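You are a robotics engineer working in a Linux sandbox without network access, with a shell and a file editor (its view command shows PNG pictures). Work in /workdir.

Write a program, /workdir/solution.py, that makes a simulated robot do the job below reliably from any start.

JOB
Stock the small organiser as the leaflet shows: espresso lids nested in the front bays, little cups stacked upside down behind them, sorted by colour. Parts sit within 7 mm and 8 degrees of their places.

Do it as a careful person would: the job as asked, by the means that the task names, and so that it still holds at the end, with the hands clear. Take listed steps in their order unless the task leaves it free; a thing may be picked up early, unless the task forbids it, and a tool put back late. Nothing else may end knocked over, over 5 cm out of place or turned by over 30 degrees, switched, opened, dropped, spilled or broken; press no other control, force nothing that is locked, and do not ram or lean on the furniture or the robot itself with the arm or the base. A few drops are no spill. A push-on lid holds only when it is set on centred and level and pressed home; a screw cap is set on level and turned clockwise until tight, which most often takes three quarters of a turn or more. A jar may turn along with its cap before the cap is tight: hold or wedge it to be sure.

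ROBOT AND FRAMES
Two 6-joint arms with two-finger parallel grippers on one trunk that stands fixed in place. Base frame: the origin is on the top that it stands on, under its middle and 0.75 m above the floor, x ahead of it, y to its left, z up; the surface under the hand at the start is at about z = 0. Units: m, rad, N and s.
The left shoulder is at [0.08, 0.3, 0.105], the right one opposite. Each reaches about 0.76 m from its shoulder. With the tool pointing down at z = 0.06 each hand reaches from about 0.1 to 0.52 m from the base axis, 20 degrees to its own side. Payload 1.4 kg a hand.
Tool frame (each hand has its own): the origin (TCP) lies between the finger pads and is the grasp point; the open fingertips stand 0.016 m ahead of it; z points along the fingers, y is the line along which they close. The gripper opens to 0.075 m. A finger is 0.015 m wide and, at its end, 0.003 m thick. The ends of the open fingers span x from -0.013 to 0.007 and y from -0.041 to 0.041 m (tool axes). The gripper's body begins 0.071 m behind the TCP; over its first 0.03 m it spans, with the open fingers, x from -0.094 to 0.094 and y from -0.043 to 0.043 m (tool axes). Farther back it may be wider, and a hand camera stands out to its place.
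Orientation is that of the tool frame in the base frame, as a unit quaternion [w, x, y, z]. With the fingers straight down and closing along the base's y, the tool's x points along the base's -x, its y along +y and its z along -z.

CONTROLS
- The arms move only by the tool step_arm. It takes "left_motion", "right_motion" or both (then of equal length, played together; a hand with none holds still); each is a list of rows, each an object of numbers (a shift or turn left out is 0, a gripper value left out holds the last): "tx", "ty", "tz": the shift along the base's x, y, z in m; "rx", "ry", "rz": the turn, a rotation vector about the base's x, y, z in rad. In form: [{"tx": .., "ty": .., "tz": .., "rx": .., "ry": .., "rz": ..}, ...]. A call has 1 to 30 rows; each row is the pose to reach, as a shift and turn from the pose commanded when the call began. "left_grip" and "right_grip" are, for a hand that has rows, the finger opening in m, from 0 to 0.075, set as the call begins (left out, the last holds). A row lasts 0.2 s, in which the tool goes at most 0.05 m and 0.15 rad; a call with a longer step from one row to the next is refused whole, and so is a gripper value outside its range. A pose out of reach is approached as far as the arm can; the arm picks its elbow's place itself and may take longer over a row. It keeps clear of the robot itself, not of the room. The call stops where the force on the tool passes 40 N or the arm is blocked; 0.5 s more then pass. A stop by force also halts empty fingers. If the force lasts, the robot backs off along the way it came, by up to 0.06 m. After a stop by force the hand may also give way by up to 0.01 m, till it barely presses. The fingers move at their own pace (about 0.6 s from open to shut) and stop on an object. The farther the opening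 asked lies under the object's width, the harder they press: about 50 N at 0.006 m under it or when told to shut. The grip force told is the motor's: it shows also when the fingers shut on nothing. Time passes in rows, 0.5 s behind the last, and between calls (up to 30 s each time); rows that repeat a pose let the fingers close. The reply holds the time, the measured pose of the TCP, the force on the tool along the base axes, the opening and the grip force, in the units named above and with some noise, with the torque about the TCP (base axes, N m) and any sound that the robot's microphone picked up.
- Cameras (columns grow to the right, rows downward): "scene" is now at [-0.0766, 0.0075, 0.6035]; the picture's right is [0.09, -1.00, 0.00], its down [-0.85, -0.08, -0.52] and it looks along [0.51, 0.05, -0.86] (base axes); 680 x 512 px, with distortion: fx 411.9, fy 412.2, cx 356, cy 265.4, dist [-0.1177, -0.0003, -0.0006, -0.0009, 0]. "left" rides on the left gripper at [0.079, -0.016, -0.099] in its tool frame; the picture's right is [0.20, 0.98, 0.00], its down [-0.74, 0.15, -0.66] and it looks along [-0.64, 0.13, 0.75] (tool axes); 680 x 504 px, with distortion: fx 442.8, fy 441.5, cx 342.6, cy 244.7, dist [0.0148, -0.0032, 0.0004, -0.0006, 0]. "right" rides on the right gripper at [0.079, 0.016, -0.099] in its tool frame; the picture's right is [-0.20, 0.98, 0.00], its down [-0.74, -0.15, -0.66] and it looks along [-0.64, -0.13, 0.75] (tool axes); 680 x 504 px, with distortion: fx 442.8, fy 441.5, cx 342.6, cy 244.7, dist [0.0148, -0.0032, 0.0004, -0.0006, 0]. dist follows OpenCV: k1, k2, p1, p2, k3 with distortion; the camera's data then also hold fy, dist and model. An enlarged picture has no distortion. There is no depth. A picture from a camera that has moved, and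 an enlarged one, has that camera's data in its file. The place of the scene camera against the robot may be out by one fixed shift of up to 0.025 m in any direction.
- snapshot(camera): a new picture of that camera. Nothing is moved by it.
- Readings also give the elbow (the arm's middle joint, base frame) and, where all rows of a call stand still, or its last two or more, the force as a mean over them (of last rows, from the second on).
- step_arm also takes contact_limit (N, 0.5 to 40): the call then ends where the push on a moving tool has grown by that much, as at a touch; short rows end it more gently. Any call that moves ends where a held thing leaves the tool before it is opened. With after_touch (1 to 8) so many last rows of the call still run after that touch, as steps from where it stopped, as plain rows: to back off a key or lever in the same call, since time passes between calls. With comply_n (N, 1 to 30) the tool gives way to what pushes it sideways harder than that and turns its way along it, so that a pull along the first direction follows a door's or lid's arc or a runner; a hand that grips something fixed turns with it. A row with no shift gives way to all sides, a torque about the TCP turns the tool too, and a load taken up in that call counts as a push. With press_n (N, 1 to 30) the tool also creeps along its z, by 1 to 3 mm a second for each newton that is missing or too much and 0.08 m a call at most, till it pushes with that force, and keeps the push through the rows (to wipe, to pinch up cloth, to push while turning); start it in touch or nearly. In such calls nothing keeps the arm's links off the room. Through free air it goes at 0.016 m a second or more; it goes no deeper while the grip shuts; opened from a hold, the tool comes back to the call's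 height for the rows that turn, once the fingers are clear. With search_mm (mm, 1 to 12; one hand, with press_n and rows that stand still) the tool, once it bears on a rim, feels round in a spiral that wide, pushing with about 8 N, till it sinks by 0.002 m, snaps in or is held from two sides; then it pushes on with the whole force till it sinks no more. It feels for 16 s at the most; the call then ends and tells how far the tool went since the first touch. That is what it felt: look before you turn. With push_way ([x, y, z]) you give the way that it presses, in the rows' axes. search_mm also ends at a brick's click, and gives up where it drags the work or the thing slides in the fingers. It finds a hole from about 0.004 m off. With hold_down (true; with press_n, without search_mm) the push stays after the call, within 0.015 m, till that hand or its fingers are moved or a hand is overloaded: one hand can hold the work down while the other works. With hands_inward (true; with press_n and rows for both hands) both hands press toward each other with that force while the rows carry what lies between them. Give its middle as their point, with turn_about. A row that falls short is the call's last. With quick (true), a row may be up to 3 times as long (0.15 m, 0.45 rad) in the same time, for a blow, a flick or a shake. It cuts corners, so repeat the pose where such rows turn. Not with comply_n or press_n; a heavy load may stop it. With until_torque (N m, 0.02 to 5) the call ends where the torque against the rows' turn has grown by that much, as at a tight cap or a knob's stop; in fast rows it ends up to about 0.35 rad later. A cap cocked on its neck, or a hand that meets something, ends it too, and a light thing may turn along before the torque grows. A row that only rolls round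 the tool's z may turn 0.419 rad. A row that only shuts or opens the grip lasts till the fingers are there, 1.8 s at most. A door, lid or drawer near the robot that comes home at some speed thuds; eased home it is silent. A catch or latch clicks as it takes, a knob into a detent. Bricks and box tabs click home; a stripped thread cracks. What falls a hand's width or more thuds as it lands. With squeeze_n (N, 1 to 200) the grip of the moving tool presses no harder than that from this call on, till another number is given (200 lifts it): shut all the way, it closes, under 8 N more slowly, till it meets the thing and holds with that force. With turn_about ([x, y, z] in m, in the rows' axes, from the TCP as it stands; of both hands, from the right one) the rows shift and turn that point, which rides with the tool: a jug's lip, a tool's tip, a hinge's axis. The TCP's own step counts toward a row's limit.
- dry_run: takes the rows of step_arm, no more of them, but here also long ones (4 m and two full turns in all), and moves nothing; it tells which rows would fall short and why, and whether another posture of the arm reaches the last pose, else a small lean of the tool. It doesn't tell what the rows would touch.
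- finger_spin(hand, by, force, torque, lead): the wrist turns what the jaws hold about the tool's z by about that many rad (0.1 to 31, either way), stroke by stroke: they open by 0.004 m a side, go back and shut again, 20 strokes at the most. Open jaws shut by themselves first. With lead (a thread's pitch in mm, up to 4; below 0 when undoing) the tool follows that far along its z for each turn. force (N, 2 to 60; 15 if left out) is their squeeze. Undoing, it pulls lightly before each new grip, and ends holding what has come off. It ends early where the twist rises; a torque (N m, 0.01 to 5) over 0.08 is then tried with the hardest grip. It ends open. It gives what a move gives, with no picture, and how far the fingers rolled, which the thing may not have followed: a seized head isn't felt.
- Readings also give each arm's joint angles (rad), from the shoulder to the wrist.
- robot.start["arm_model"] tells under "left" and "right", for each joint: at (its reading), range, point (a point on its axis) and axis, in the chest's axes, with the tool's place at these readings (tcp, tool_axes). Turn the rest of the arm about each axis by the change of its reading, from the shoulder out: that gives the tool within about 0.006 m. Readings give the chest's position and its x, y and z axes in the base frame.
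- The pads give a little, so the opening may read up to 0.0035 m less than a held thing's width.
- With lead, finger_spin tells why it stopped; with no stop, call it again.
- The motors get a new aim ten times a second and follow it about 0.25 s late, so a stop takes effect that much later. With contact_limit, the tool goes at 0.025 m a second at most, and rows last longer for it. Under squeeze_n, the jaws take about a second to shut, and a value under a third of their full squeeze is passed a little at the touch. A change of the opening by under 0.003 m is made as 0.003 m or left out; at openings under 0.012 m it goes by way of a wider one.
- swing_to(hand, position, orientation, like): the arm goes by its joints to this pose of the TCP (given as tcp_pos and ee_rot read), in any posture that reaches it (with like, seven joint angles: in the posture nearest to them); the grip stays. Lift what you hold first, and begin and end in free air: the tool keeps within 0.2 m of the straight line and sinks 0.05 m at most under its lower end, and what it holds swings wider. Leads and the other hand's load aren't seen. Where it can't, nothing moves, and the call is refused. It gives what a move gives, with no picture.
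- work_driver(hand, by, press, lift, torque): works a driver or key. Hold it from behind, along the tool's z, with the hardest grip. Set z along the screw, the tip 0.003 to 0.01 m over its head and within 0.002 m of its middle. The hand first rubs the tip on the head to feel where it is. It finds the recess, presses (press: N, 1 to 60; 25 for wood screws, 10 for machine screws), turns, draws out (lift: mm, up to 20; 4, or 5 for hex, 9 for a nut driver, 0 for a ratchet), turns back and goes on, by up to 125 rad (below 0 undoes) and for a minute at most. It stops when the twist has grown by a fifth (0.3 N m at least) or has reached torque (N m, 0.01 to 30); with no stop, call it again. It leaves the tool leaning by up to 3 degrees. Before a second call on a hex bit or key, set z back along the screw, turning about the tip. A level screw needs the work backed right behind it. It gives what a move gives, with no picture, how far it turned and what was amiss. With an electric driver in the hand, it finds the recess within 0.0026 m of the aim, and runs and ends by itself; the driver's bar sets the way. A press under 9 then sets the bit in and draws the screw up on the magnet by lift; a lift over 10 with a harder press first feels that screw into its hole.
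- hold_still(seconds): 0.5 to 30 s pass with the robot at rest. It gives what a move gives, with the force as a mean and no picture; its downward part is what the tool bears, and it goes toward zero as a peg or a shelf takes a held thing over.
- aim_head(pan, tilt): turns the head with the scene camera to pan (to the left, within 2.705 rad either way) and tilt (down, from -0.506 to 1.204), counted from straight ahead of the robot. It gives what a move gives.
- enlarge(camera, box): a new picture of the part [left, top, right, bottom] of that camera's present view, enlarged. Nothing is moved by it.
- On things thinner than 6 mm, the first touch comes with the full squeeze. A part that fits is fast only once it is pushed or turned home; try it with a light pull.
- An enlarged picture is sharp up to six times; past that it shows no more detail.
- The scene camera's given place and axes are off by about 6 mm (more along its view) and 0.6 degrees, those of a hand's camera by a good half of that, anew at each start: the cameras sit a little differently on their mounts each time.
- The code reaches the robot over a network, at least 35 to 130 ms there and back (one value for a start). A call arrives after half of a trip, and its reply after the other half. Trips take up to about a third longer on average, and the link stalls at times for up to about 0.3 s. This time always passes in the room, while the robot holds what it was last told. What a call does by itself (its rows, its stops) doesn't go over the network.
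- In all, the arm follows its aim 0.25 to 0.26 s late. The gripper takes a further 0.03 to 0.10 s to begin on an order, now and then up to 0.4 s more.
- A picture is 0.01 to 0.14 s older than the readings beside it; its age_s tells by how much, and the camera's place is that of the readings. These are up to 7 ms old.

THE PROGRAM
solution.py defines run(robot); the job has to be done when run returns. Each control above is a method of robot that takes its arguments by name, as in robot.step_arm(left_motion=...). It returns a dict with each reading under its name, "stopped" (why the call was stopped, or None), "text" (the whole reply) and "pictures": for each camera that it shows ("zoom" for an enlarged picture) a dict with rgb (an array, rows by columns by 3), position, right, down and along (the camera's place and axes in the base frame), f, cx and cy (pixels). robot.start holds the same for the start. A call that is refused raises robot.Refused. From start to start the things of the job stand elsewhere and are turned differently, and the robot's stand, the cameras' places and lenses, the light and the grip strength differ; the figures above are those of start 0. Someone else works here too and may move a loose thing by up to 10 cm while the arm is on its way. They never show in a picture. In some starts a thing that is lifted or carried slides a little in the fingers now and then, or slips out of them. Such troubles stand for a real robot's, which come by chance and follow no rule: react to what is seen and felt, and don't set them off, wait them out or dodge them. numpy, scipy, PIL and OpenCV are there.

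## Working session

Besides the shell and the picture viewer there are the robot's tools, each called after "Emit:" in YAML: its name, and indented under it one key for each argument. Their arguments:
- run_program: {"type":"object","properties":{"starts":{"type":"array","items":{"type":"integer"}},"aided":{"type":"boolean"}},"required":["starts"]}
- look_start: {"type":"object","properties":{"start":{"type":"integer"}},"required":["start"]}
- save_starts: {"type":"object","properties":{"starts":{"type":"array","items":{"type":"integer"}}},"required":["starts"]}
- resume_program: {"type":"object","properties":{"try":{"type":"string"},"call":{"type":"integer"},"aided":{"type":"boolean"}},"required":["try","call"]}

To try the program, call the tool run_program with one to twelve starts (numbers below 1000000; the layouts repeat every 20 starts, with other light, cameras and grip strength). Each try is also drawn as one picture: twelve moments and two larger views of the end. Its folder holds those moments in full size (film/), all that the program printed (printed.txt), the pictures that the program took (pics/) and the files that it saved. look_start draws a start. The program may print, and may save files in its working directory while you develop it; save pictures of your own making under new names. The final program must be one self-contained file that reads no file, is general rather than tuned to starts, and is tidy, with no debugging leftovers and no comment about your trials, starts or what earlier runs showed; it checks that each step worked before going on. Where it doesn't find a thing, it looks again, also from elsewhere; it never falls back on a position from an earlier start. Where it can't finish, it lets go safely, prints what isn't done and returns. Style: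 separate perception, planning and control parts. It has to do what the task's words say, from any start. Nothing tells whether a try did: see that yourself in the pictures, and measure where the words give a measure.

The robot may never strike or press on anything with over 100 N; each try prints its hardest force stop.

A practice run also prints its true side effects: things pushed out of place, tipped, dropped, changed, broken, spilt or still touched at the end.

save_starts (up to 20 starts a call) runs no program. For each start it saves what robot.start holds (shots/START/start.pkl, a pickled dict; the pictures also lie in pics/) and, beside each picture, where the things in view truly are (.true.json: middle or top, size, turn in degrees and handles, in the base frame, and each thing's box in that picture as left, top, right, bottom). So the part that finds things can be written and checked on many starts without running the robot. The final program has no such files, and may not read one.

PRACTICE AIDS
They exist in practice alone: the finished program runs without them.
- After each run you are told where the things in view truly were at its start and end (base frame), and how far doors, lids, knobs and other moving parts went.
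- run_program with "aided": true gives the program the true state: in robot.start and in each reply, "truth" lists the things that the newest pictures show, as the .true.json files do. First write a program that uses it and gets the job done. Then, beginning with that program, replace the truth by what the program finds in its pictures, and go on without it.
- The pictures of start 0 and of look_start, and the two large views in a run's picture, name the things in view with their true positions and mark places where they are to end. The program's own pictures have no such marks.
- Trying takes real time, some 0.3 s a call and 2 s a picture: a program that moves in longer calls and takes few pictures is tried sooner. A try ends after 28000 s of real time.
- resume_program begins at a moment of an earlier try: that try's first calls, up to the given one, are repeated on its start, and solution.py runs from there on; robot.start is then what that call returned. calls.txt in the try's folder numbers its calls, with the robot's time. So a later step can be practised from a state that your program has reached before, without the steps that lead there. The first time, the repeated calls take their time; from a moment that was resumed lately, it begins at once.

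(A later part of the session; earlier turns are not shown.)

View /workdir/v/a.png

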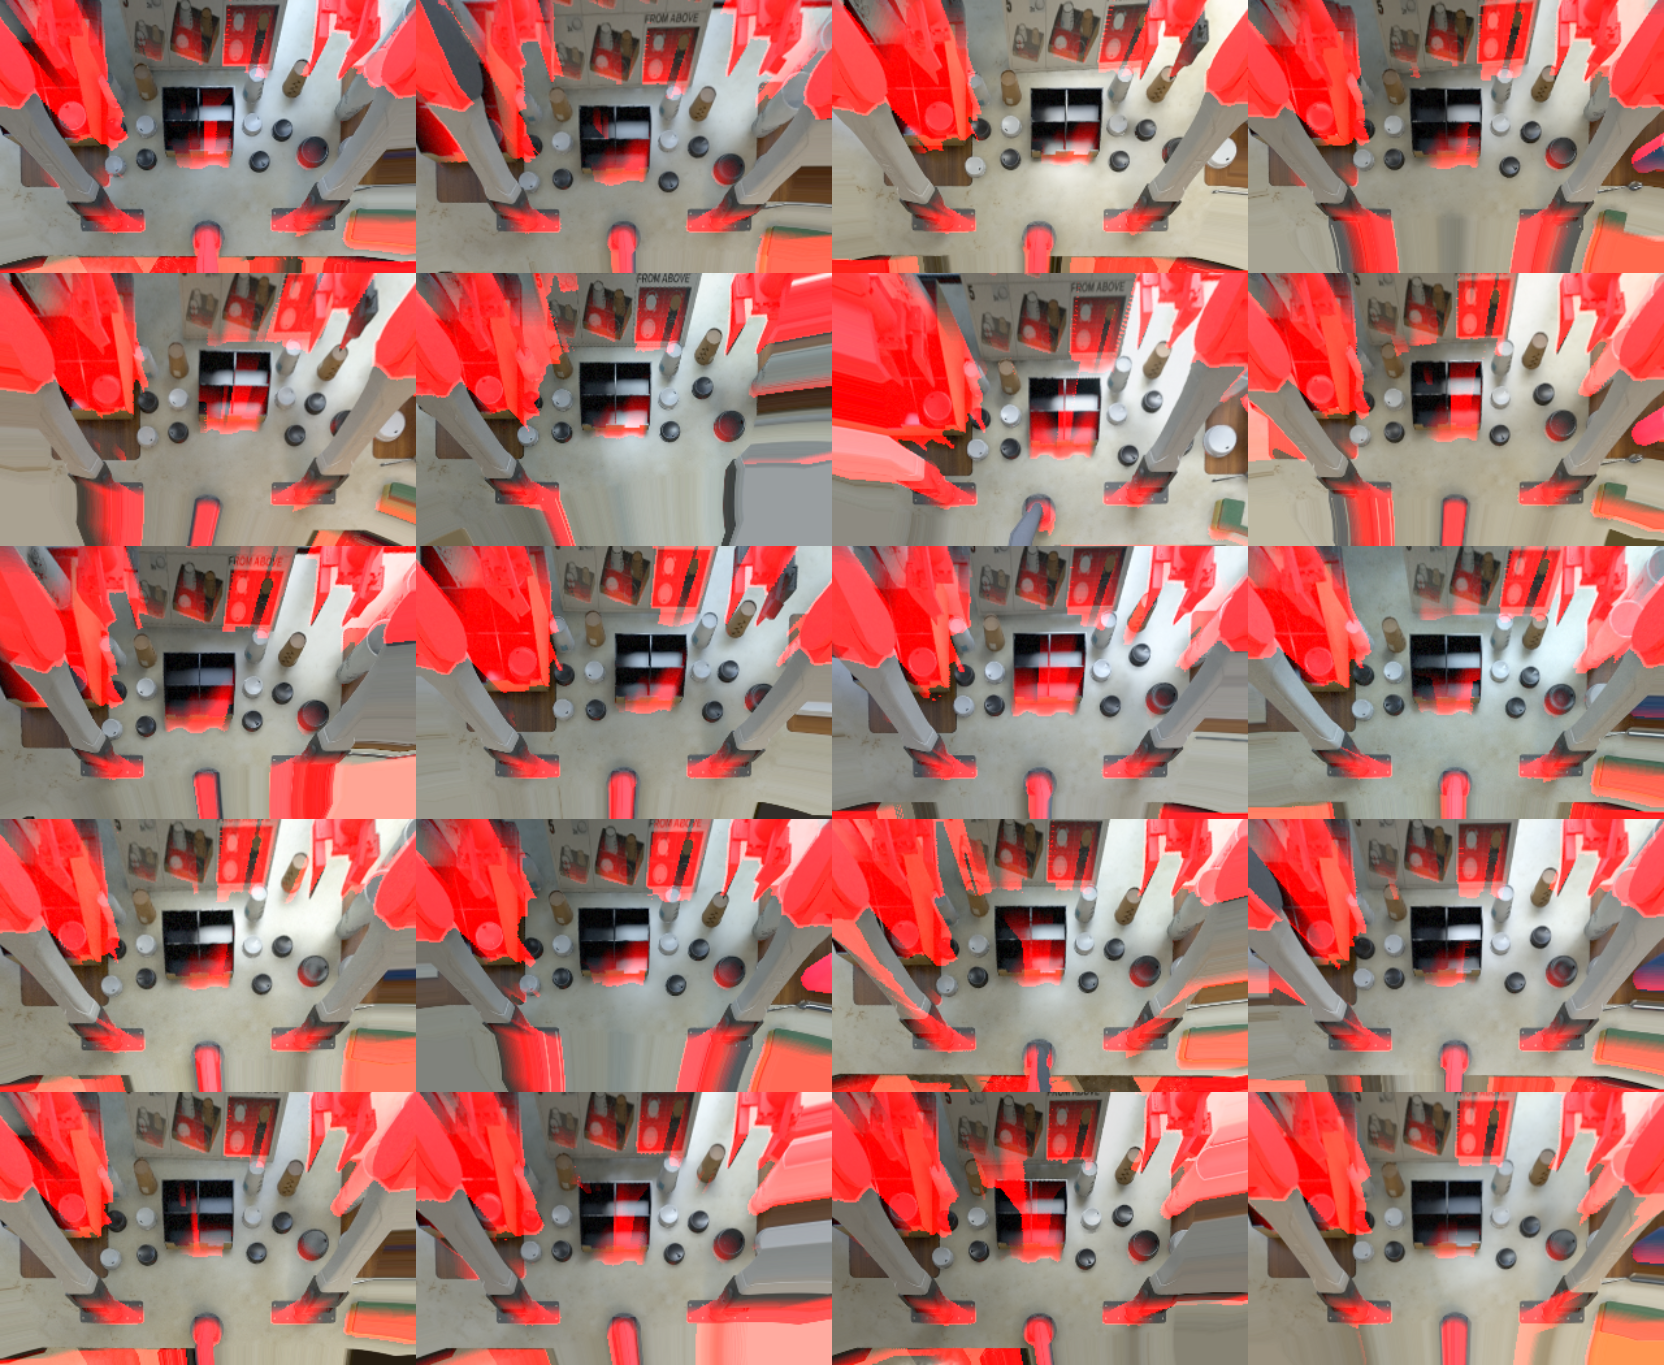

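```bash
cd /workdir && ls && wc -l src/*.py && cat src/a_base.py src/b_shapes.py
```

```text
dev.py
dump.py
e.py
explib.py
fingerposes.pkl
geo1.py
geo2.py
geo3.py
geo4.py
kin.py
mont.py
pics
runs
shots
solution.py
src
start0
t1.py
v
   82 src/a_base.py
  158 src/b_shapes.py
  172 src/c_edges.py
  108 src/d_parts.py
   79 src/e_survey.py
  599 total
"""Stocks the small organiser with espresso cups and lids as its leaflet shows.

Perception fits the outlines of known shapes to the edges in the pictures.
Planning chooses the hand, the grasp and the way for each part.
Control moves the arms, and the job at the end of the file ties the three together.
"""
import itertools
from dataclasses import dataclass

import cv2
import numpy as np
from scipy import ndimage
from scipy.spatial.transform import Rotation

MM = 0.001
DEG = np.pi / 180
UP = np.array([0.0, 0.0, 1.0])
HANDS = ("left", "right")


# =============================================================================
# Poses (4 x 4 matrices)
# =============================================================================

def make_pose(position=(0, 0, 0), rotation=None):
    pose = np.eye(4)
    pose[:3, 3] = position
    if rotation is not None:
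        pose[:3, :3] = rotation
    return pose


def turn(vector):
    return cv2.Rodrigues(np.asarray(vector, float))[0]


def turn_vector(rotation):
    return Rotation.from_matrix(rotation).as_rotvec()


def upright(position, yaw=0.0):
    return make_pose(position, turn(yaw * UP))


def inverse(pose):
    return make_pose(-pose[:3, :3].T @ pose[:3, 3], pose[:3, :3].T)


def apply(pose, points):
    return np.asarray(points, float) @ pose[:3, :3].T + pose[:3, 3]


def moved(pose, step):
    """The pose shifted by step[:3] and turned about its own origin by step[3:]."""
    return make_pose(pose[:3, 3] + step[:3], turn(step[3:]) @ pose[:3, :3])


def shifted(pose, shift):
    return make_pose(pose[:3, 3] + shift, pose[:3, :3])


def difference(goal, pose):
    """The step that moves pose to goal."""
    return np.r_[goal[:3, 3] - pose[:3, 3], turn_vector(goal[:3, :3] @ pose[:3, :3].T)]


def yaw_of(pose):
    return np.arctan2(pose[1, 0] - pose[0, 1], pose[0, 0] + pose[1, 1])


def angle_between(a, b):
    return np.arctan2(np.linalg.norm(np.cross(a, b)), np.dot(a, b))


def wrap(angle, period=2 * np.pi):
    return (angle + period / 2) % period - period / 2


def ring(radius, height, angles):
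    return np.c_[radius * np.cos(angles), radius * np.sin(angles), np.full(len(angles), height)]


# =============================================================================
# Shapes of the things (each has its origin in the middle of its foot)
# =============================================================================

def sample_lines(lines, pitch):
    """Evenly spaced points on straight lines, with the lines' directions."""
    points, tangents = [], []
    for a, b in lines:
        a, b = np.asarray(a, float), np.asarray(b, float)
        length = np.linalg.norm(b - a)
        count = max(int(length / pitch), 1)
        points.append(a + np.outer((np.arange(count) + 0.5) / count, b - a))
        tangents.append(np.tile((b - a) / length, (count, 1)))
    return np.vstack(points), np.vstack(tangents)


@dataclass(frozen=True)
class RoundShape:
    """A thing like a cut cone that stands on a short, slightly wider rim."""
    name: str
    radius: float        # of the rim
    rim_height: float
    cone_radius: float   # of the cone where it leaves the rim
    top_radius: float
    height: float
    face_radius: float   # of the crease that runs round the top face
    pitch: float         # from one to the next in a stack
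    period: float        # the turn after which it looks the same again

    def outline(self, eye):
        """The edges to be seen from eye: points and their directions."""
        facing, distance = np.arctan2(eye[1], eye[0]), np.hypot(eye[0], eye[1]) + 1e-9
        slope = (self.cone_radius - self.top_radius) / (self.height - self.rim_height)
        flank = np.arccos(np.clip((self.top_radius - slope * (eye[2] - self.height)) / distance, -1, 1))
        skirt = np.arccos(np.clip(self.radius / distance, -1, 1))
        angles = wrap(np.linspace(0, 2 * np.pi, 96, endpoint=False) + 0.01)
        side = np.abs(angles)
        arcs = [(self.radius, 0.0, angles[side < skirt]),
                (self.radius, self.rim_height, angles[(side > skirt) & (side < flank)]),
                (self.top_radius, self.height, angles[side > flank]),
                (self.face_radius, self.height, angles[side < flank][::2])]
        points = [ring(r, z, facing + a) for r, z, a in arcs]
        tangents = [ring(1, 0, facing + a + np.pi / 2) for _, _, a in arcs]
        if flank < 0.9 * np.pi:
            ends = np.array([facing - flank, facing + flank])
            lines = zip(ring(self.cone_radius, self.rim_height, ends), ring(self.top_radius, self.height, ends))
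            flanks = sample_lines(lines, 2.5 * MM)
            points.append(flanks[0])
            tangents.append(flanks[1])
        return np.vstack(points), np.vstack(tangents)

    def hull(self):
        angles = np.linspace(0, 2 * np.pi, 24, endpoint=False)
        return np.vstack([ring(self.radius, 0, angles), ring(self.radius, self.rim_height, angles),
                          ring(self.top_radius, self.height, angles)])


@dataclass(frozen=True)
class OrganiserShape:
    """The organiser: x runs from its low front to its high back, y to the left."""
    half_depth: float = 78.3 * MM
    half_width: float = 100.5 * MM
    front_height: float = 32.7 * MM
    height: float = 63.7 * MM
    knee: float = 20.3 * MM
    notch_height: float = 16.5 * MM
    notch_from: float = 28.1 * MM
    notch_to: float = 71.8 * MM
    wall: float = 3.0 * MM

    def outline(self, eye):
        a, b, low, high = self.half_depth, self.half_width, self.front_height, self.height
        inner = b - self.wall
        lines = [((x, -inner, high), (x, inner, high)) for x in (a, a - self.wall)]
        front = [(0, low), (self.notch_from, low), (self.notch_from, self.notch_height),
                 (self.notch_to, self.notch_height), (self.notch_to, low), (inner, low)]
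        for s in (-1, 1):
            edges = [[(-a, s * y, z) for y, z in front]]
            edges += [[(-a, s * y, low), (self.knee, s * y, high), (a, s * y, high)] for y in (b, inner)]
            for edge in edges:
                lines += zip(edge, edge[1:])
            if s * eye[1] > b + 0.02:
                lines.append(((-a, s * b, 0), (a, s * b, 0)))
            if s * eye[1] > b or eye[0] > a:
                lines.append(((a, s * b, 0), (a, s * b, high)))
            if eye[0] < -a:
                lines += [((-a, s * y, 0), (-a, s * y, low)) for y in (b, inner)]
        if eye[0] < -a - 0.02:
            lines.append(((-a, -b, 0), (-a, b, 0)))
        return sample_lines(lines, 3 * MM)

    def hull(self):
        a, b = self.half_depth, self.half_width
        side = [(-a, 0), (a, 0), (a, self.height), (self.knee, self.height), (-a, self.front_height)]
        return np.array([(x, y, z) for x, z in side for y in (-b, b)])


@dataclass(frozen=True)
class FingersShape:
    """The two fingers in the tool frame, at an opening of gap."""
    gap: float

    # One finger's outline as its hand camera sees it (mm; y counts outward from the pad).
    EDGES = (((6.2, 2.5, 13.5), (6.4, 7.0, -13.0)), ((6.4, 7.0, -13.0), (6.7, 12.3, -26.2)),
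             ((-6.0, 0, 15.1), (-23.0, 0, -5.0)), ((-23.0, 0, -5.0), (-34.7, 0, -30.0)),
             ((5.0, 0, 15.3), (-6.0, 0, 15.1)), ((5.0, 0, 15.3), (5.0, 1.2, 15.3)))
    # Two convex pieces that hold the finger.
    PIECES = (((7, 0, 16), (7, 2.6, 16), (-6, 0, 16), (-6, 2.6, 16), (7, 7, -13), (7, 0, -13), (-23, 0, -5),
               (-27, 0, -13), (-20, 7, -13)),
              ((7, 7, -13), (7, 0, -13), (-27, 0, -13), (-20, 7, -13), (8, 0, -60), (8, 25, -60),
               (-48, 0, -60), (-48, 25, -60), (-35, 0, -30)))

    def _both(self, points):
        points = np.array(points) * MM + (0, self.gap / 2, 0)
        return [points, points * (1, -1, 1)]

    def outline(self, eye):
        return sample_lines(np.vstack(self._both(self.EDGES)), 2 * MM)

    def hulls(self):
        rail = np.array(list(itertools.product((22, -50), (-75, 75), (-68, -90)))) * MM
        return [hull for piece in self.PIECES for hull in self._both(piece)] + [rail]


LID = RoundShape("lid", 32.5 * MM, 4.0 * MM, 31.3 * MM, 27.2 * MM, 14.8 * MM, 26.0 * MM, 5.0 * MM, 2 * np.pi)
CUP = RoundShape("cup", 30.9 * MM, 2.2 * MM, 30.4 * MM, 22.5 * MM, 62.0 * MM, 22.1 * MM, 8.0 * MM, np.pi)
ORGANISER = OrganiserShape()


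# The marks by which a part's turn is told: the lid's sip hole, and the cup's print
# (degrees round the axis and mm above the rim; it repeats after half a turn).
SIP_HOLE_AT = 19.8 * MM
CUP_PATCH = (127, 8, 165, 24)
CUP_SPRIG = (((78, 49), (99, 42), (82, 44)), ((47, 36), (70, 43), (64, 37)), ((73, 36), (98, 28), (80, 29)),
             ((47, 22), (69, 29), (63, 23)), ((72, 22), (97, 14), (79, 15)), ((47, 8), (70, 16), (64, 9)),
             ((73, 55), (77, 45), (77, 39), (66, 10), (77, 39), (77, 45)))


@dataclass(frozen=True)
class Bay:
    """One step of the leaflet: so many parts of one shape and colour, stacked at a place in the organiser."""
    shape: RoundShape
    colour: str
    count: int
    middle: tuple

    def seat(self, level):
        return make_pose((*self.middle, FLOOR + level * self.shape.pitch))

    def __str__(self):
        return f"{self.colour} {self.shape.name}s"


FLOOR = 3.0 * MM
LEAFLET = (Bay(CUP, "white", 2, (38.2 * MM, 49.5 * MM)), Bay(CUP, "brown", 2, (38.2 * MM, -49.5 * MM)),
           Bay(LID, "black", 4, (-38.2 * MM, -49.5 * MM)), Bay(LID, "white", 3, (-38.2 * MM, 49.5 * MM)))
```

```bash
cd /workdir && cat src/c_edges.py src/d_parts.py
```

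```text
# =============================================================================
# Perception: pictures, and outlines fitted to their edges
# =============================================================================

class View:
    """A picture with its lens and the pose of its camera."""

    def __init__(self, picture, pose=None):
        self.rgb = np.asarray(picture["rgb"], np.float32)
        self.height, self.width = self.rgb.shape[:2]
        self.focal = np.array([picture["f"], picture.get("fy", picture["f"])])
        self.centre = np.array([picture["cx"], picture["cy"]])
        self.bend = picture["dist"][0] if "dist" in picture else 0.0
        if pose is None:
            axes = np.c_[picture["right"], picture["down"], picture["along"]]
            pose = make_pose(picture["position"], Rotation.from_matrix(axes).as_matrix())
        self.pose = pose
        self.smooth = cv2.GaussianBlur(self.rgb, (0, 0), 1.0)
        self.open = np.zeros((self.height, self.width), np.uint8)
        self.open[3:-3, 3:-3] = 1
        self._edge_maps = {}

    @property
    def eye(self):
        return self.pose[:3, 3]

    def project(self, points):
        local = (np.asarray(points) - self.eye) @ self.pose[:3, :3]
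        flat = local[..., :2] / np.maximum(local[..., 2:], 0.005)
        square = np.minimum((flat ** 2).sum(-1, keepdims=True), 2.0)
        return flat * (1 + self.bend * square) * self.focal + self.centre

    def pixel_size(self, point):
        """Metres to a pixel at this point."""
        return max((point - self.eye) @ self.pose[:3, 2], 0.03) / self.focal[0]

    def cover(self, points, margin=4):
        """Marks the pixels behind the convex hull of these points as hidden."""
        hull = cv2.convexHull(np.clip(self.project(points), -5000, 5000).astype(np.int32))
        cv2.fillConvexPoly(self.open, hull, 0)
        cv2.polylines(self.open, [hull], True, 0, 2 * margin)

    def shows(self, pixels):
        u = np.clip(np.rint(pixels[..., 0]), 0, self.width - 1).astype(int)
        v = np.clip(np.rint(pixels[..., 1]), 0, self.height - 1).astype(int)
        return self.open[v, u] > 0

    def read(self, pixels, image=None):
        """Interpolates the image at a grid (rows x columns x 2) of pixels."""
        image = self.smooth if image is None else image
        return cv2.remap(image, pixels.astype(np.float32), None, cv2.INTER_LINEAR,
                         borderMode=cv2.BORDER_REPLICATE)

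    def edge_map(self, blur):
        """Edge strength and doubled edge angle as a vector in each pixel, widened by blur."""
        if blur not in self._edge_maps:
            gx = cv2.Sobel(self.smooth, cv2.CV_32F, 1, 0, scale=1 / 8)
            gy = cv2.Sobel(self.smooth, cv2.CV_32F, 0, 1, scale=1 / 8)
            xx, yy, xy = (gx * gx).mean(2), (gy * gy).mean(2), (gx * gy).mean(2)
            field = np.dstack([xx - yy, 2 * xy]) / (xx + yy + 3.0 ** 2)[..., None]
            self._edge_maps[blur] = cv2.GaussianBlur(field * self.open[..., None], (0, 0), blur)
        return self._edge_maps[blur]


def outline_in(view, shape, pose):
    """The shape's outline as this view would show it: points, their pixels and pixel normals."""
    points, tangents = shape.outline(apply(inverse(pose), view.eye))
    points, tangents = apply(pose, points), tangents @ pose[:3, :3].T
    pixels = view.project(points)
    along = view.project(points + 1e-4 * tangents) - pixels
    along /= np.linalg.norm(along, axis=1, keepdims=True) + 1e-12
    return points, pixels, np.c_[along[:, 1], -along[:, 0]]


def edges_across(view, pixels, normals, reach):
    """The edges met along each normal within reach pixels: their offsets and strengths (0 to 1)."""
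    steps = np.arange(-reach - 2, reach + 3)
    tangents = np.c_[-normals[:, 1], normals[:, 0]]
    line = pixels[:, None] + steps[None, :, None] * normals[:, None]
    sides = [view.read(line + s * tangents[:, None]) for s in (-3, -1, 1, 3)]
    profile = sum(sides) / 4
    slope = np.sqrt(((profile[:, 2:] - profile[:, :-2]) ** 2).mean(2)) / 2
    lengthwise = np.sqrt(((sides[3] - sides[0]) ** 2).mean(2))[:, 2:-2] / 6
    before, middle, after = slope[:, :-2], slope[:, 1:-1], slope[:, 2:]
    peak = (middle > before) & (middle >= after) & view.shows(line[:, 2:-2])
    offsets = steps[2:-2] + np.where(peak, 0.5 * (before - after) / np.minimum(
        before - 2 * middle + after, -1e-6), 0)
    strength = middle ** 2 / (middle ** 2 + 2.0 ** 2 + 4 * lengthwise ** 2)
    return offsets, strength * peak


@dataclass
class Fit:
    pose: np.ndarray
    support: float      # how well edges back the part of the outline that is in view, 0 to 1
    seen: float         # the share of the outline that is in view
    spread: np.ndarray  # covariance of the pose

    @property
    def merit(self):
        return self.support * self.seen ** 0.5


def belief(shift, tilt, yaw=None, height=None):
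    """The covariance of a pose, from its standard deviations."""
    yaw = tilt if yaw is None else yaw
    height = shift if height is None else height
    return np.diag(np.array([shift, shift, height, tilt, tilt, yaw]) ** 2)


def fit_outline(view, shape, pose, spread, start=None, widths=(5, 3, 2, 1.3, 1.0, 0.8)):
    """Draws the outline onto the nearest edges, from a prior pose with the given covariance."""
    prior, pose = pose, pose if start is None else start
    stiffness = np.linalg.inv(spread)
    for width in widths:
        points, pixels, normals = outline_in(view, shape, pose)
        shown = view.shows(pixels)
        if shown.sum() < 12:
            return Fit(prior, 0.0, 0.0, spread)
        points, pixels, normals = points[shown], pixels[shown], normals[shown]
        offsets, strength = edges_across(view, pixels, normals, int(3 * width) + 1)
        push = np.stack([((view.project(points + 1e-4 * axis) - pixels) * normals).sum(1) / 1e-4
                         for axis in np.eye(3)], 1)
        jacobian = np.c_[push, np.cross(points - pose[:3, 3], push)]
        step, to_prior = np.zeros(6), difference(prior, pose)
        for _ in range(5):
            nearness = strength * np.exp(-0.5 * ((offsets - (jacobian @ step)[:, None]) / width) ** 2)
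            total = nearness.sum(1) + 1e-9
            weight = total / (total + 0.2) / (2 * width) ** 2
            aim = (nearness * offsets).sum(1) / total
            information = jacobian.T @ (jacobian * weight[:, None]) + stiffness
            step = np.linalg.solve(information, jacobian.T @ (weight * aim) + stiffness @ to_prior)
        pose = moved(pose, step)
    nearness = strength * np.exp(-0.5 * ((offsets - (jacobian @ step)[:, None]) / 1.2) ** 2)
    return Fit(pose, float(nearness.max(1).mean()), float(shown.mean()), np.linalg.inv(information))


def score_shifts(view, shape, pose, shifts, blur, count=90):
    """How well the picture's edges follow the outline at each of many shifts of the pose."""
    points, _, normals = outline_in(view, shape, pose)
    chosen = np.linspace(0, len(points) - 1, min(count, len(points))).astype(int)
    points, normals = points[chosen], normals[chosen]
    doubled = np.c_[normals[:, 0] ** 2 - normals[:, 1] ** 2, 2 * normals[:, 0] * normals[:, 1]]
    pixels = view.project(points[None] + shifts[:, None])
    agreement = (view.read(pixels, view.edge_map(blur)) * doubled).sum(2)
    shown = view.shows(pixels)
    return (agreement * shown).sum(1) / np.sqrt(len(points) * np.maximum(shown.sum(1), 1))


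def search_outline(view, shape, pose, spread, reach, depth=0.0, yaws=(0.0,), tries=4):
    """The best fit within reach across the line of sight and within depth along it."""
    sight = pose[:3, 3] - view.eye
    sight /= np.linalg.norm(sight)
    across = np.cross(sight, view.pose[:3, 0])
    across /= np.linalg.norm(across)
    pitch = max(4 * view.pixel_size(pose[:3, 3]), reach / 20)
    flat = pitch * np.arange(-int(reach / pitch), int(reach / pitch) + 1)
    deep = np.linspace(-depth, depth, 2 * int(np.ceil(depth / 0.008)) + 1)
    grid = np.stack(np.meshgrid(flat, flat, deep, indexing="ij"), -1)
    shifts = grid @ np.array([across, np.cross(sight, across), sight])
    starts = []
    for yaw in yaws:
        turned = pose @ upright((0, 0, 0), yaw)
        scores = score_shifts(view, shape, turned, shifts.reshape(-1, 3), 3).reshape(grid.shape[:3])
        peaks = scores >= ndimage.maximum_filter(scores, (3, 3, 1))
        starts += [(s, turned, shift) for s, shift in zip(scores[peaks], shifts[peaks])]
    starts.sort(key=lambda start: -start[0])
    fits = [fit_outline(view, shape, pose, spread, shifted(turned, shift))
            for _, turned, shift in starts[:tries]]
    return max(fits, key=lambda fit: fit.merit)


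# =============================================================================
# Perception: colours and marks of the parts
# =============================================================================

def colours_at(view, pose, points, normals=None):
    """The colours at a grid of points of a thing, and where the view really shows them."""
    points = apply(pose, points)
    pixels = view.project(points)
    shown = view.shows(pixels)
    if normals is not None:
        sight = view.eye - points
        facing = (sight * (normals @ pose[:3, :3].T)).sum(-1) / np.linalg.norm(sight, axis=-1)
        shown &= facing > 0.25
    return view.read(pixels, view.rgb), shown


def cone_grid(shape, angles, heights):
    """Points and normals on the slanted wall, a row for each height."""
    radii = np.interp(heights, (shape.rim_height, shape.height), (shape.cone_radius, shape.top_radius))
    slope = (shape.cone_radius - shape.top_radius) / (shape.height - shape.rim_height)
    points = np.array([ring(r, z, angles) for r, z in zip(radii, heights)])
    return points, np.broadcast_to(ring(1, slope, angles) / np.hypot(1, slope), points.shape)


def colour_of(view, shape, pose):
    """'white', 'black' or 'brown', judged against the table round the part."""
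    angles = np.linspace(0, 2 * np.pi, 48, endpoint=False)
    wall = cone_grid(shape, angles, shape.height * np.linspace(0.45, 0.85, 5))
    own, own_shown = colours_at(view, pose, *wall)
    around, around_shown = colours_at(view, pose, np.array([ring(r, 0, angles) for r in (0.042, 0.048, 0.054)]))
    if own_shown.sum() < 10 or around_shown.sum() < 10:
        return None
    own, around = np.median(own[own_shown], 0) + 3, around[around_shown] + 3
    table = np.median(around[around.sum(1) >= np.percentile(around.sum(1), 60)], 0)
    relative = own / table
    if shape is CUP:
        return "brown" if relative[0] > 1.6 * relative[2] else "white" if relative.mean() > 0.28 else None
    return "white" if relative.mean() > 0.36 else "black"


def peak_of(scores, period):
    """The angle of the best of evenly spaced scores, its score, and the best score well away from it."""
    best, count = int(np.argmax(scores)), len(scores)
    apart = np.abs(wrap((np.arange(count) - best) * period / count, period)) > 25 * DEG
    return best * period / count, scores[best], scores[apart].max()


def sip_hole_turn(view, pose):
    """The turn about a lid's axis that brings its sip hole onto its -x axis, or None."""
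    angles = np.arange(360) * DEG
    radii = np.arange(15.0, 24.1, 0.5) * MM
    colours, shown = colours_at(view, pose, np.array([ring(r, LID.height, angles + np.pi) for r in radii]))
    level = np.log(colours.mean(2) + 12)
    sideways = np.abs(wrap(angles))[None] * SIP_HOLE_AT
    scores = []
    for centre in SIP_HOLE_AT + np.array([-0.8, 0, 0.8]) * MM:
        size = np.hypot(sideways / (4.4 * MM), (radii[:, None] - centre) / (2.2 * MM))
        border = (size > 1.2) & (size < 1.9)
        pieces = [size < 0.85, border & (radii[:, None] < centre - 1.5 * MM),
                  border & (wrap(angles)[None] * SIP_HOLE_AT > 4 * MM),
                  border & (wrap(angles)[None] * SIP_HOLE_AT < -4 * MM)]
        hole, *beside = [slide(level, piece) / piece.sum() for piece in pieces]
        hidden = slide(~shown, size < 1.3) > 0.5
        scores.append(np.where(hidden, 0, np.mean(beside, 0) + np.min(beside, 0) - 2 * hole) / 2)
    angle, best, rival = peak_of(np.max(scores, 0), 2 * np.pi)
    return angle if best > 0.12 and best > 1.6 * rival else None


def slide(values, pattern):
    """The sum of values under a pattern, for each circular shift of the pattern along the rows."""
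    spectrum = np.fft.rfft(values.astype(float), axis=1) * np.fft.rfft(pattern.astype(float), axis=1).conj()
    return np.fft.irfft(spectrum.sum(0), values.shape[1])


def print_turn(view, pose, colour):
    """The turn about a cup's axis that brings its print where the leaflet has it, or None."""
    heights = np.arange(4.0, 58.0) * MM
    colours, shown = colours_at(view, pose, *cone_grid(CUP, np.arange(360) * DEG, heights))
    level = np.log(colours + 8)
    patch, sprig = np.zeros((2, len(heights), 360), np.uint8)
    for half in (0, 180):
        cv2.rectangle(patch, (CUP_PATCH[0] + half, CUP_PATCH[1] - 4), (CUP_PATCH[2] + half, CUP_PATCH[3] - 4), 1, -1)
        for leaf in CUP_SPRIG:
            cv2.fillPoly(sprig, [np.array(leaf) + (half, -4)], 1)

    def detail(image):
        weight = shown.astype(float)
        near, far = (ndimage.gaussian_filter(image * weight, s, mode=("nearest", "wrap")) / np.maximum(
            ndimage.gaussian_filter(weight, s, mode=("nearest", "wrap")), 1e-3) for s in ((0.7, 1.2), (5, 8)))
        return (near - far) * weight

    scores, power, energy = 0, 0, 0
    for image, pattern in ((level[..., 2] - level[..., 0], patch * (0.8 if colour == "white" else 0.6)),
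                           (-level.mean(2), sprig * (1.0 if colour == "white" else 0.6))):
        near, far = (ndimage.gaussian_filter(pattern, s, mode=("nearest", "wrap")) for s in ((0.7, 1.2), (5, 8)))
        seen = detail(image)
        scores, power = scores + slide(seen, near - far), power + slide(shown, (near - far) ** 2)
        energy += (seen ** 2).sum()
    angle, best, rival = peak_of((scores / np.sqrt((power + 5) * (energy + 1e-6)))[:180], np.pi)
    return angle if best > 0.15 and best > 2 * rival else None


def with_mark(view, shape, pose, colour):
    """The pose turned about its axis so that yaw 0 is the leaflet's; None if the mark can't be seen."""
    angle = sip_hole_turn(view, pose) if shape is LID else print_turn(view, pose, colour)
    return None if angle is None else pose @ upright((0, 0, 0), angle)
```

```bash
cd /workdir && cat src/e_survey.py dev.py explib.py kin.py
```

```text
# =============================================================================
# Perception: the whole table in the scene camera
# =============================================================================

GRID_PITCH = 4 * MM
GRID_ORIGIN = np.array([-0.1, -0.64])
GRID = GRID_ORIGIN + GRID_PITCH * np.stack(np.meshgrid(np.arange(210), np.arange(320), indexing="ij"), -1)
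TALLEST = 0.15


@dataclass
class Part:
    shape: RoundShape
    colour: str
    pose: np.ndarray
    marked: bool = False    # whether the pose's yaw is that of the part's mark

    @property
    def place(self):
        return self.pose[:3, 3]

    def __str__(self):
        return f"{self.colour} {self.shape.name} at ({self.place[0]:.3f}, {self.place[1]:.3f})"


def flat_shifts(xs, ys, z=0.0):
    return np.stack(np.meshgrid(xs, ys, [z], indexing="ij"), -1).reshape(-1, 3)


def find_organiser(view):
    """The organiser anywhere before the robot, in a picture of the whole table."""
    starts = []
    for x, y, yaw in itertools.product((0.27, 0.41), (-0.2, 0.0, 0.2), np.arange(-30, 31, 5) * DEG):
        shifts = flat_shifts(np.arange(-0.07, 0.07, 0.005), np.arange(-0.1, 0.1, 0.005))
        scores = score_shifts(view, ORGANISER, upright((x, y, 0), yaw), shifts, 2.5)
        starts.append((scores.max(), upright((x, y, 0) + shifts[scores.argmax()], yaw)))
    starts.sort(key=lambda start: -start[0])
    spread = belief(0.02, 0.7 * DEG, yaw=5 * DEG)
    return max((fit_outline(view, ORGANISER, pose, spread) for _, pose in starts[:6]), key=lambda fit: fit.merit)


def round_things(view):
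    """Whatever looks like a lid or a cup standing on the table, the likeliest first: (shape, fit)."""
    tile, steps = 0.08, np.arange(-0.04, 0.04, 0.0025)
    xs, ys = 0.08 + tile * np.arange(7), -0.48 + tile * np.arange(13)
    shifts, spread, found = flat_shifts(steps, steps), belief(0.005, 0.3 * DEG, height=0.002), []
    for shape in (LID, CUP):
        scores = np.block([[score_shifts(view, shape, make_pose((x, y, 0)), shifts, 1, 50).reshape(len(steps), -1)
                            for y in ys] for x in xs])
        peaks = np.argwhere((scores >= ndimage.maximum_filter(scores, 9)) & (scores > 0.15))
        for i, j in sorted(peaks, key=lambda peak: -scores[tuple(peak)])[:30]:
            pose = make_pose((xs[0] + steps[0] + 0.0025 * i, ys[0] + steps[0] + 0.0025 * j, 0))
            fit = fit_outline(view, shape, pose, spread, widths=(1.5, 1.0, 0.8))
            if fit.seen > 0.5 and fit.merit > 0.36:
                found.append((shape, fit))
    return sorted(found, key=lambda item: -item[1].merit)


def clutter_heights(view, organiser):
    """How high something unknown may stand on each grid cell, given where the view shows bare table or mat."""
    level = np.log(cv2.GaussianBlur(view.rgb, (0, 0), 1.5) + 6)
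    sample = view.project(apply(organiser, flat_shifts(np.linspace(-0.18, -0.11, 8), np.linspace(-0.1, 0.1, 12))))
    relative = level - np.median(view.read(sample[None], level)[0], 0)
    slope = np.hypot(*np.gradient(level.mean(2)))
    table = (relative.mean(2) > -1.0) & (relative[..., 0] - relative[..., 2] < 0.3) & (slope < 0.035)
    mat = (relative[..., 0] - relative[..., 1] > 0.3) & (relative[..., 0] > -1.8)
    _, nearest = ndimage.distance_transform_edt(view.open == 0, return_indices=True)
    table = ndimage.binary_opening(table[tuple(nearest)], np.ones((3, 3)))
    labels, count = ndimage.label(table)
    large = np.flatnonzero(np.bincount(labels.ravel(), minlength=count + 1) > 2500)
    bare = np.isin(labels, large[large > 0]) | ndimage.binary_opening(mat[tuple(nearest)], np.ones((3, 3)))
    taken = ndimage.binary_opening(~bare, np.ones((8, 8))).astype(np.float32)
    heights, standing = np.zeros(GRID.shape[:2]), np.ones(GRID.shape[:2], bool)
    for z in np.arange(0, TALLEST + 0.001, 0.01):
        standing &= view.read(view.project(np.dstack([GRID, np.full(GRID.shape[:2], z)])), taken) > 0.5
        heights[standing] = z
    return heights


import pickle, json, sys, glob, os, dataclasses
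exec(''.join(open(f).read() for f in sorted(glob.glob('/workdir/src/*.py'))))
from PIL import Image
from scipy.optimize import least_squares
np.set_printoptions(precision=2,suppress=True,linewidth=170)
def loadlog(d): return {n:e for n,e in pickle.load(open(f'/workdir/runs/{d}/log.pkl','rb')) if 'pic' in e}
def toolpose(e,h):
    q=e[h+'_ee_rot']; return make_pose(e[h+'_tcp_pos'],Rotation.from_quat([q[1],q[2],q[3],q[0]]).as_matrix())
def draw(view,items,gamma=0.7,scale=1):
    im=(255*(view.rgb/255)**gamma).astype(np.uint8)
    im[view.open==0]=(im[view.open==0]*0.6+np.array([0,0,70])).astype(np.uint8)
    im=cv2.resize(im,None,fx=scale,fy=scale,interpolation=cv2.INTER_CUBIC)
    for it in items:
        shape,pose=it[:2]; col=it[2] if len(it)>2 else (255,0,0)
        _,px,_=outline_in(view,shape,pose)
        for p in px:
            if np.abs(p).max()<3000: cv2.circle(im,tuple(np.rint(((p+0.5)*scale-0.5)*16).astype(int)),14,col,-1,cv2.LINE_AA,4)
    return im
def sheet(ims,out='/workdir/v/a.png',cols=3,scale=1.0):
    ims=[cv2.resize(i,None,fx=scale,fy=scale,interpolation=cv2.INTER_AREA) if scale!=1 else i for i in ims]
    w=max(i.shape[1] for i in ims); h=max(i.shape[0] for i in ims)
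    M=np.zeros((h*((len(ims)+cols-1)//cols),w*cols,3),np.uint8)
    for k,i in enumerate(ims): M[(k//cols)*h:(k//cols)*h+i.shape[0],(k%cols)*w:(k%cols)*w+i.shape[1]]=i
    Image.fromarray(M).save(out)
def label(im,t,at=(5,20),s=0.55):
    cv2.putText(im,t,at,0,s,(0,0,0),3); cv2.putText(im,t,at,0,s,(255,255,0),1); return im
def mmdeg(d): return np.r_[d[:3]/MM,d[3:]/DEG]
def nominal(h):
    s=1 if h=='right' else -1
    R=np.array([[-s*0.2030,0.9792,0],[-0.7384,-s*0.1531,-0.6569],[-0.6432,-s*0.1334,0.7540]]).T
    return make_pose([0.079,s*0.0162,-0.0996],Rotation.from_matrix(R).as_matrix())
U=np.array([MM,MM,MM,DEG,DEG,DEG])
def shapefit(items,mk,v,vsig,iters=4,reach=3):
    """items: [view,arg,key,pose,prior,sig]; joint GN on shape + pose per key"""
    v0=v.copy(); keys=sorted({i[2] for i in items}); poses={i[2]:i[3] for i in items}; pri={i[2]:(i[4],i[5]) for i in items}
    n=len(v)
    for it in range(iters):
        N=n+6*len(keys); H=np.zeros((N,N)); g=np.zeros(N); rs=[]
        for view,arg,key,*_ in items:
            pose=poses[key]; pts,px,nr=outline_in(view,mk(v,arg),pose)
            off,stg=edges_across(view,px,nr,reach); w=stg*np.exp(-0.5*(off/(reach*0.6))**2); k=w.argmax(1); ar=np.arange(len(k))
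            r=off[ar,k]; W=((w.max(1)>0.3)&view.shows(px))/(1+(r/1.0)**2)/4
            J=np.zeros((len(r),N))
            for j in range(n):
                for e in (1e-3,-1e-3,1e-5):
                    v2=v.copy(); v2[j]+=e; p2=outline_in(view,mk(v2,arg),pose)[1]
                    if p2.shape==px.shape and np.abs(p2-px).max()<1: J[:,j]=((p2-px)*nr).sum(1)/e; break
            o=n+6*keys.index(key)
            for j in range(6):
                d=np.zeros(6); d[j]=1e-3*U[j]
                J[:,o+j]=((view.project(apply(moved(pose,d)@inverse(pose),pts))-px)*nr).sum(1)/1e-3
            H+=J.T@(J*W[:,None]); g+=J.T@(W*r); rs.append(r[W>0])
        H[:n,:n]+=np.diag(1/vsig**2); g[:n]+=(v0-v)/vsig**2
        for k in keys:
            o=n+6*keys.index(k); s=np.array(pri[k][1]); H[o:o+6,o:o+6]+=np.diag(1/s**2); g[o:o+6]+=mmdeg(difference(pri[k][0],poses[k]))/s**2
        d=np.linalg.solve(H,g); v=v+d[:n]
        for k in keys: o=n+6*keys.index(k); poses[k]=moved(poses[k],d[o:o+6]*U)
    print(v,'+-',np.sqrt(np.diag(np.linalg.inv(H))[:n]),'res',np.median(np.abs(np.concatenate(rs))),len(np.concatenate(rs)))
    return v,poses
import numpy as np, pickle, time
from scipy.spatial.transform import Rotation as Rot
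np.set_printoptions(precision=4,suppress=True,linewidth=150)
DOWN=np.diag([-1.,1,-1])
LOG=[]
def ori(yaw,tilt=0):
    return Rot.from_rotvec([0,0,np.radians(yaw)]).as_matrix()@Rot.from_rotvec([0,-np.radians(tilt),0]).as_matrix()@DOWN
class X:
    def __init__(s,robot):
        s.verbose=False; s.r=robot; s.last=robot.start; s.log=[('start',robot.start)]
    def pose(s,h):
        q=s.last[h+'_ee_rot']
        return np.array(s.last[h+'_tcp_pos']),Rot.from_quat([q[1],q[2],q[3],q[0]]).as_matrix()
    def rel(s,h,d,w=(0,0,0),grip=None,step=0.03,hold=0,**kw):
        d=np.array(d,float);w=np.array(w,float)
        n=int(max(1,np.ceil(np.linalg.norm(d)/step),np.ceil(np.linalg.norm(w)/0.14)))
        rows=[dict(zip(('tx','ty','tz','rx','ry','rz'),map(float,np.r_[d,w]*min(1,(i+1)/n)))) for i in range(n+hold)]
        a={h+'_motion':rows}
        if grip is not None: a[h+'_grip']=grip
        t=time.time()
        r=s.r.step_arm(**a,**kw); s.last=r
        s.log.append(('move',{k:v for k,v in r.items() if k!='pictures'}))
        if s.verbose or r['stopped']: print('  mv',h,d*1000,np.degrees(w),'->',np.array(r[h+'_tcp_pos'])*1000,'F',r[h+'_force'],'gap',r[h+'_finger_gap'],r[h+'_grip_force'],r['stopped'],list(r['pictures']),'t',r['time_s'],round(time.time()-t,1))
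        return r
    def goto(s,h,p,R,grip=None,it=2,**kw):
        for i in range(it):
            p0,R0=s.pose(h)
            d=np.array(p)-p0; w=Rot.from_matrix(R@R0.T).as_rotvec()
            if i and np.linalg.norm(d)<0.001 and np.linalg.norm(w)<0.01: break
            s.rel(h,d,w,grip,**kw)
        p0,R0=s.pose(h)
        if s.verbose: print('goto err',(p0-p)*1000,np.degrees(Rot.from_matrix(R0@R.T).as_rotvec()))
    def snap(s,c,name,box=None):
        r=s.r.snapshot(camera=c) if box is None else s.r.enlarge(camera=c,box=box)
        d=dict(s.last); d.update(r); d['cam']=c; d['pic']=list(r['pictures'].values())[0]; d.pop('pictures')
        pass
        s.log.append((name,d)); 
        return d
    def save(s):
        pickle.dump(s.log,open('log.pkl','wb'))
import numpy as np, pickle
from scipy.spatial.transform import Rotation as Rot
from scipy.optimize import least_squares
class Kin:
    def __init__(s,m,chest):
        s.at=np.array(m['at']); s.rng=np.array(m['range']); s.pt=np.array(m['point'])+chest; s.ax=np.array(m['axis'])
        s.tcp=np.array(m['tcp'])+chest; s.R=Rot.from_matrix(np.array(m['tool_axes']).T).as_matrix()
        s.j=[0,1,3,4,5,6]
    def fk(s,q):
        R=np.eye(3);t=np.zeros(3)
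        for i in s.j:
            a=s.ax[i]/np.linalg.norm(s.ax[i]); Ri=Rot.from_rotvec(a*(q[i]-s.at[i])).as_matrix()
            t=t+R@(s.pt[i]-Ri@s.pt[i]); R=R@Ri
        return R@s.tcp+t,R@s.R
    def ik(s,p,R,q0=None):
        q=(s.at if q0 is None else q0).copy()
        def f(x):
            q[s.j]=x; pp,RR=s.fk(q); return np.r_[pp-p,0.2*Rot.from_matrix(RR@R.T).as_rotvec()]
        r=least_squares(f,np.clip(q[s.j],s.rng[s.j,0]+1e-3,s.rng[s.j,1]-1e-3),bounds=(s.rng[s.j,0],s.rng[s.j,1]))
        q[s.j]=r.x; return q,np.linalg.norm(r.fun)
DOWN=np.diag([-1.,1,-1])
if __name__=='__main__':
    st=pickle.load(open('shots/0/start.pkl','rb'))
    k=Kin(st['arm_model']['right'],np.array(st['chest position']))
    print(k.fk(k.at))
    for tilt in (0,10,20):
      print('tilt',tilt)
      for z in (0.016,0.04,0.06,0.08,0.1,0.12,0.14,0.16,0.18,0.2):
        ok=[]
        for r in np.arange(0.06,0.62,0.01):
            q,e=k.ik(np.array([0.06+r,-0.3,z]),Rot.from_rotvec([0,-np.radians(tilt),0]).as_matrix()@DOWN)
            if e<1e-4: ok.append(r)
        print(z,np.round(ok[:1]+ok[-1:],2))
```

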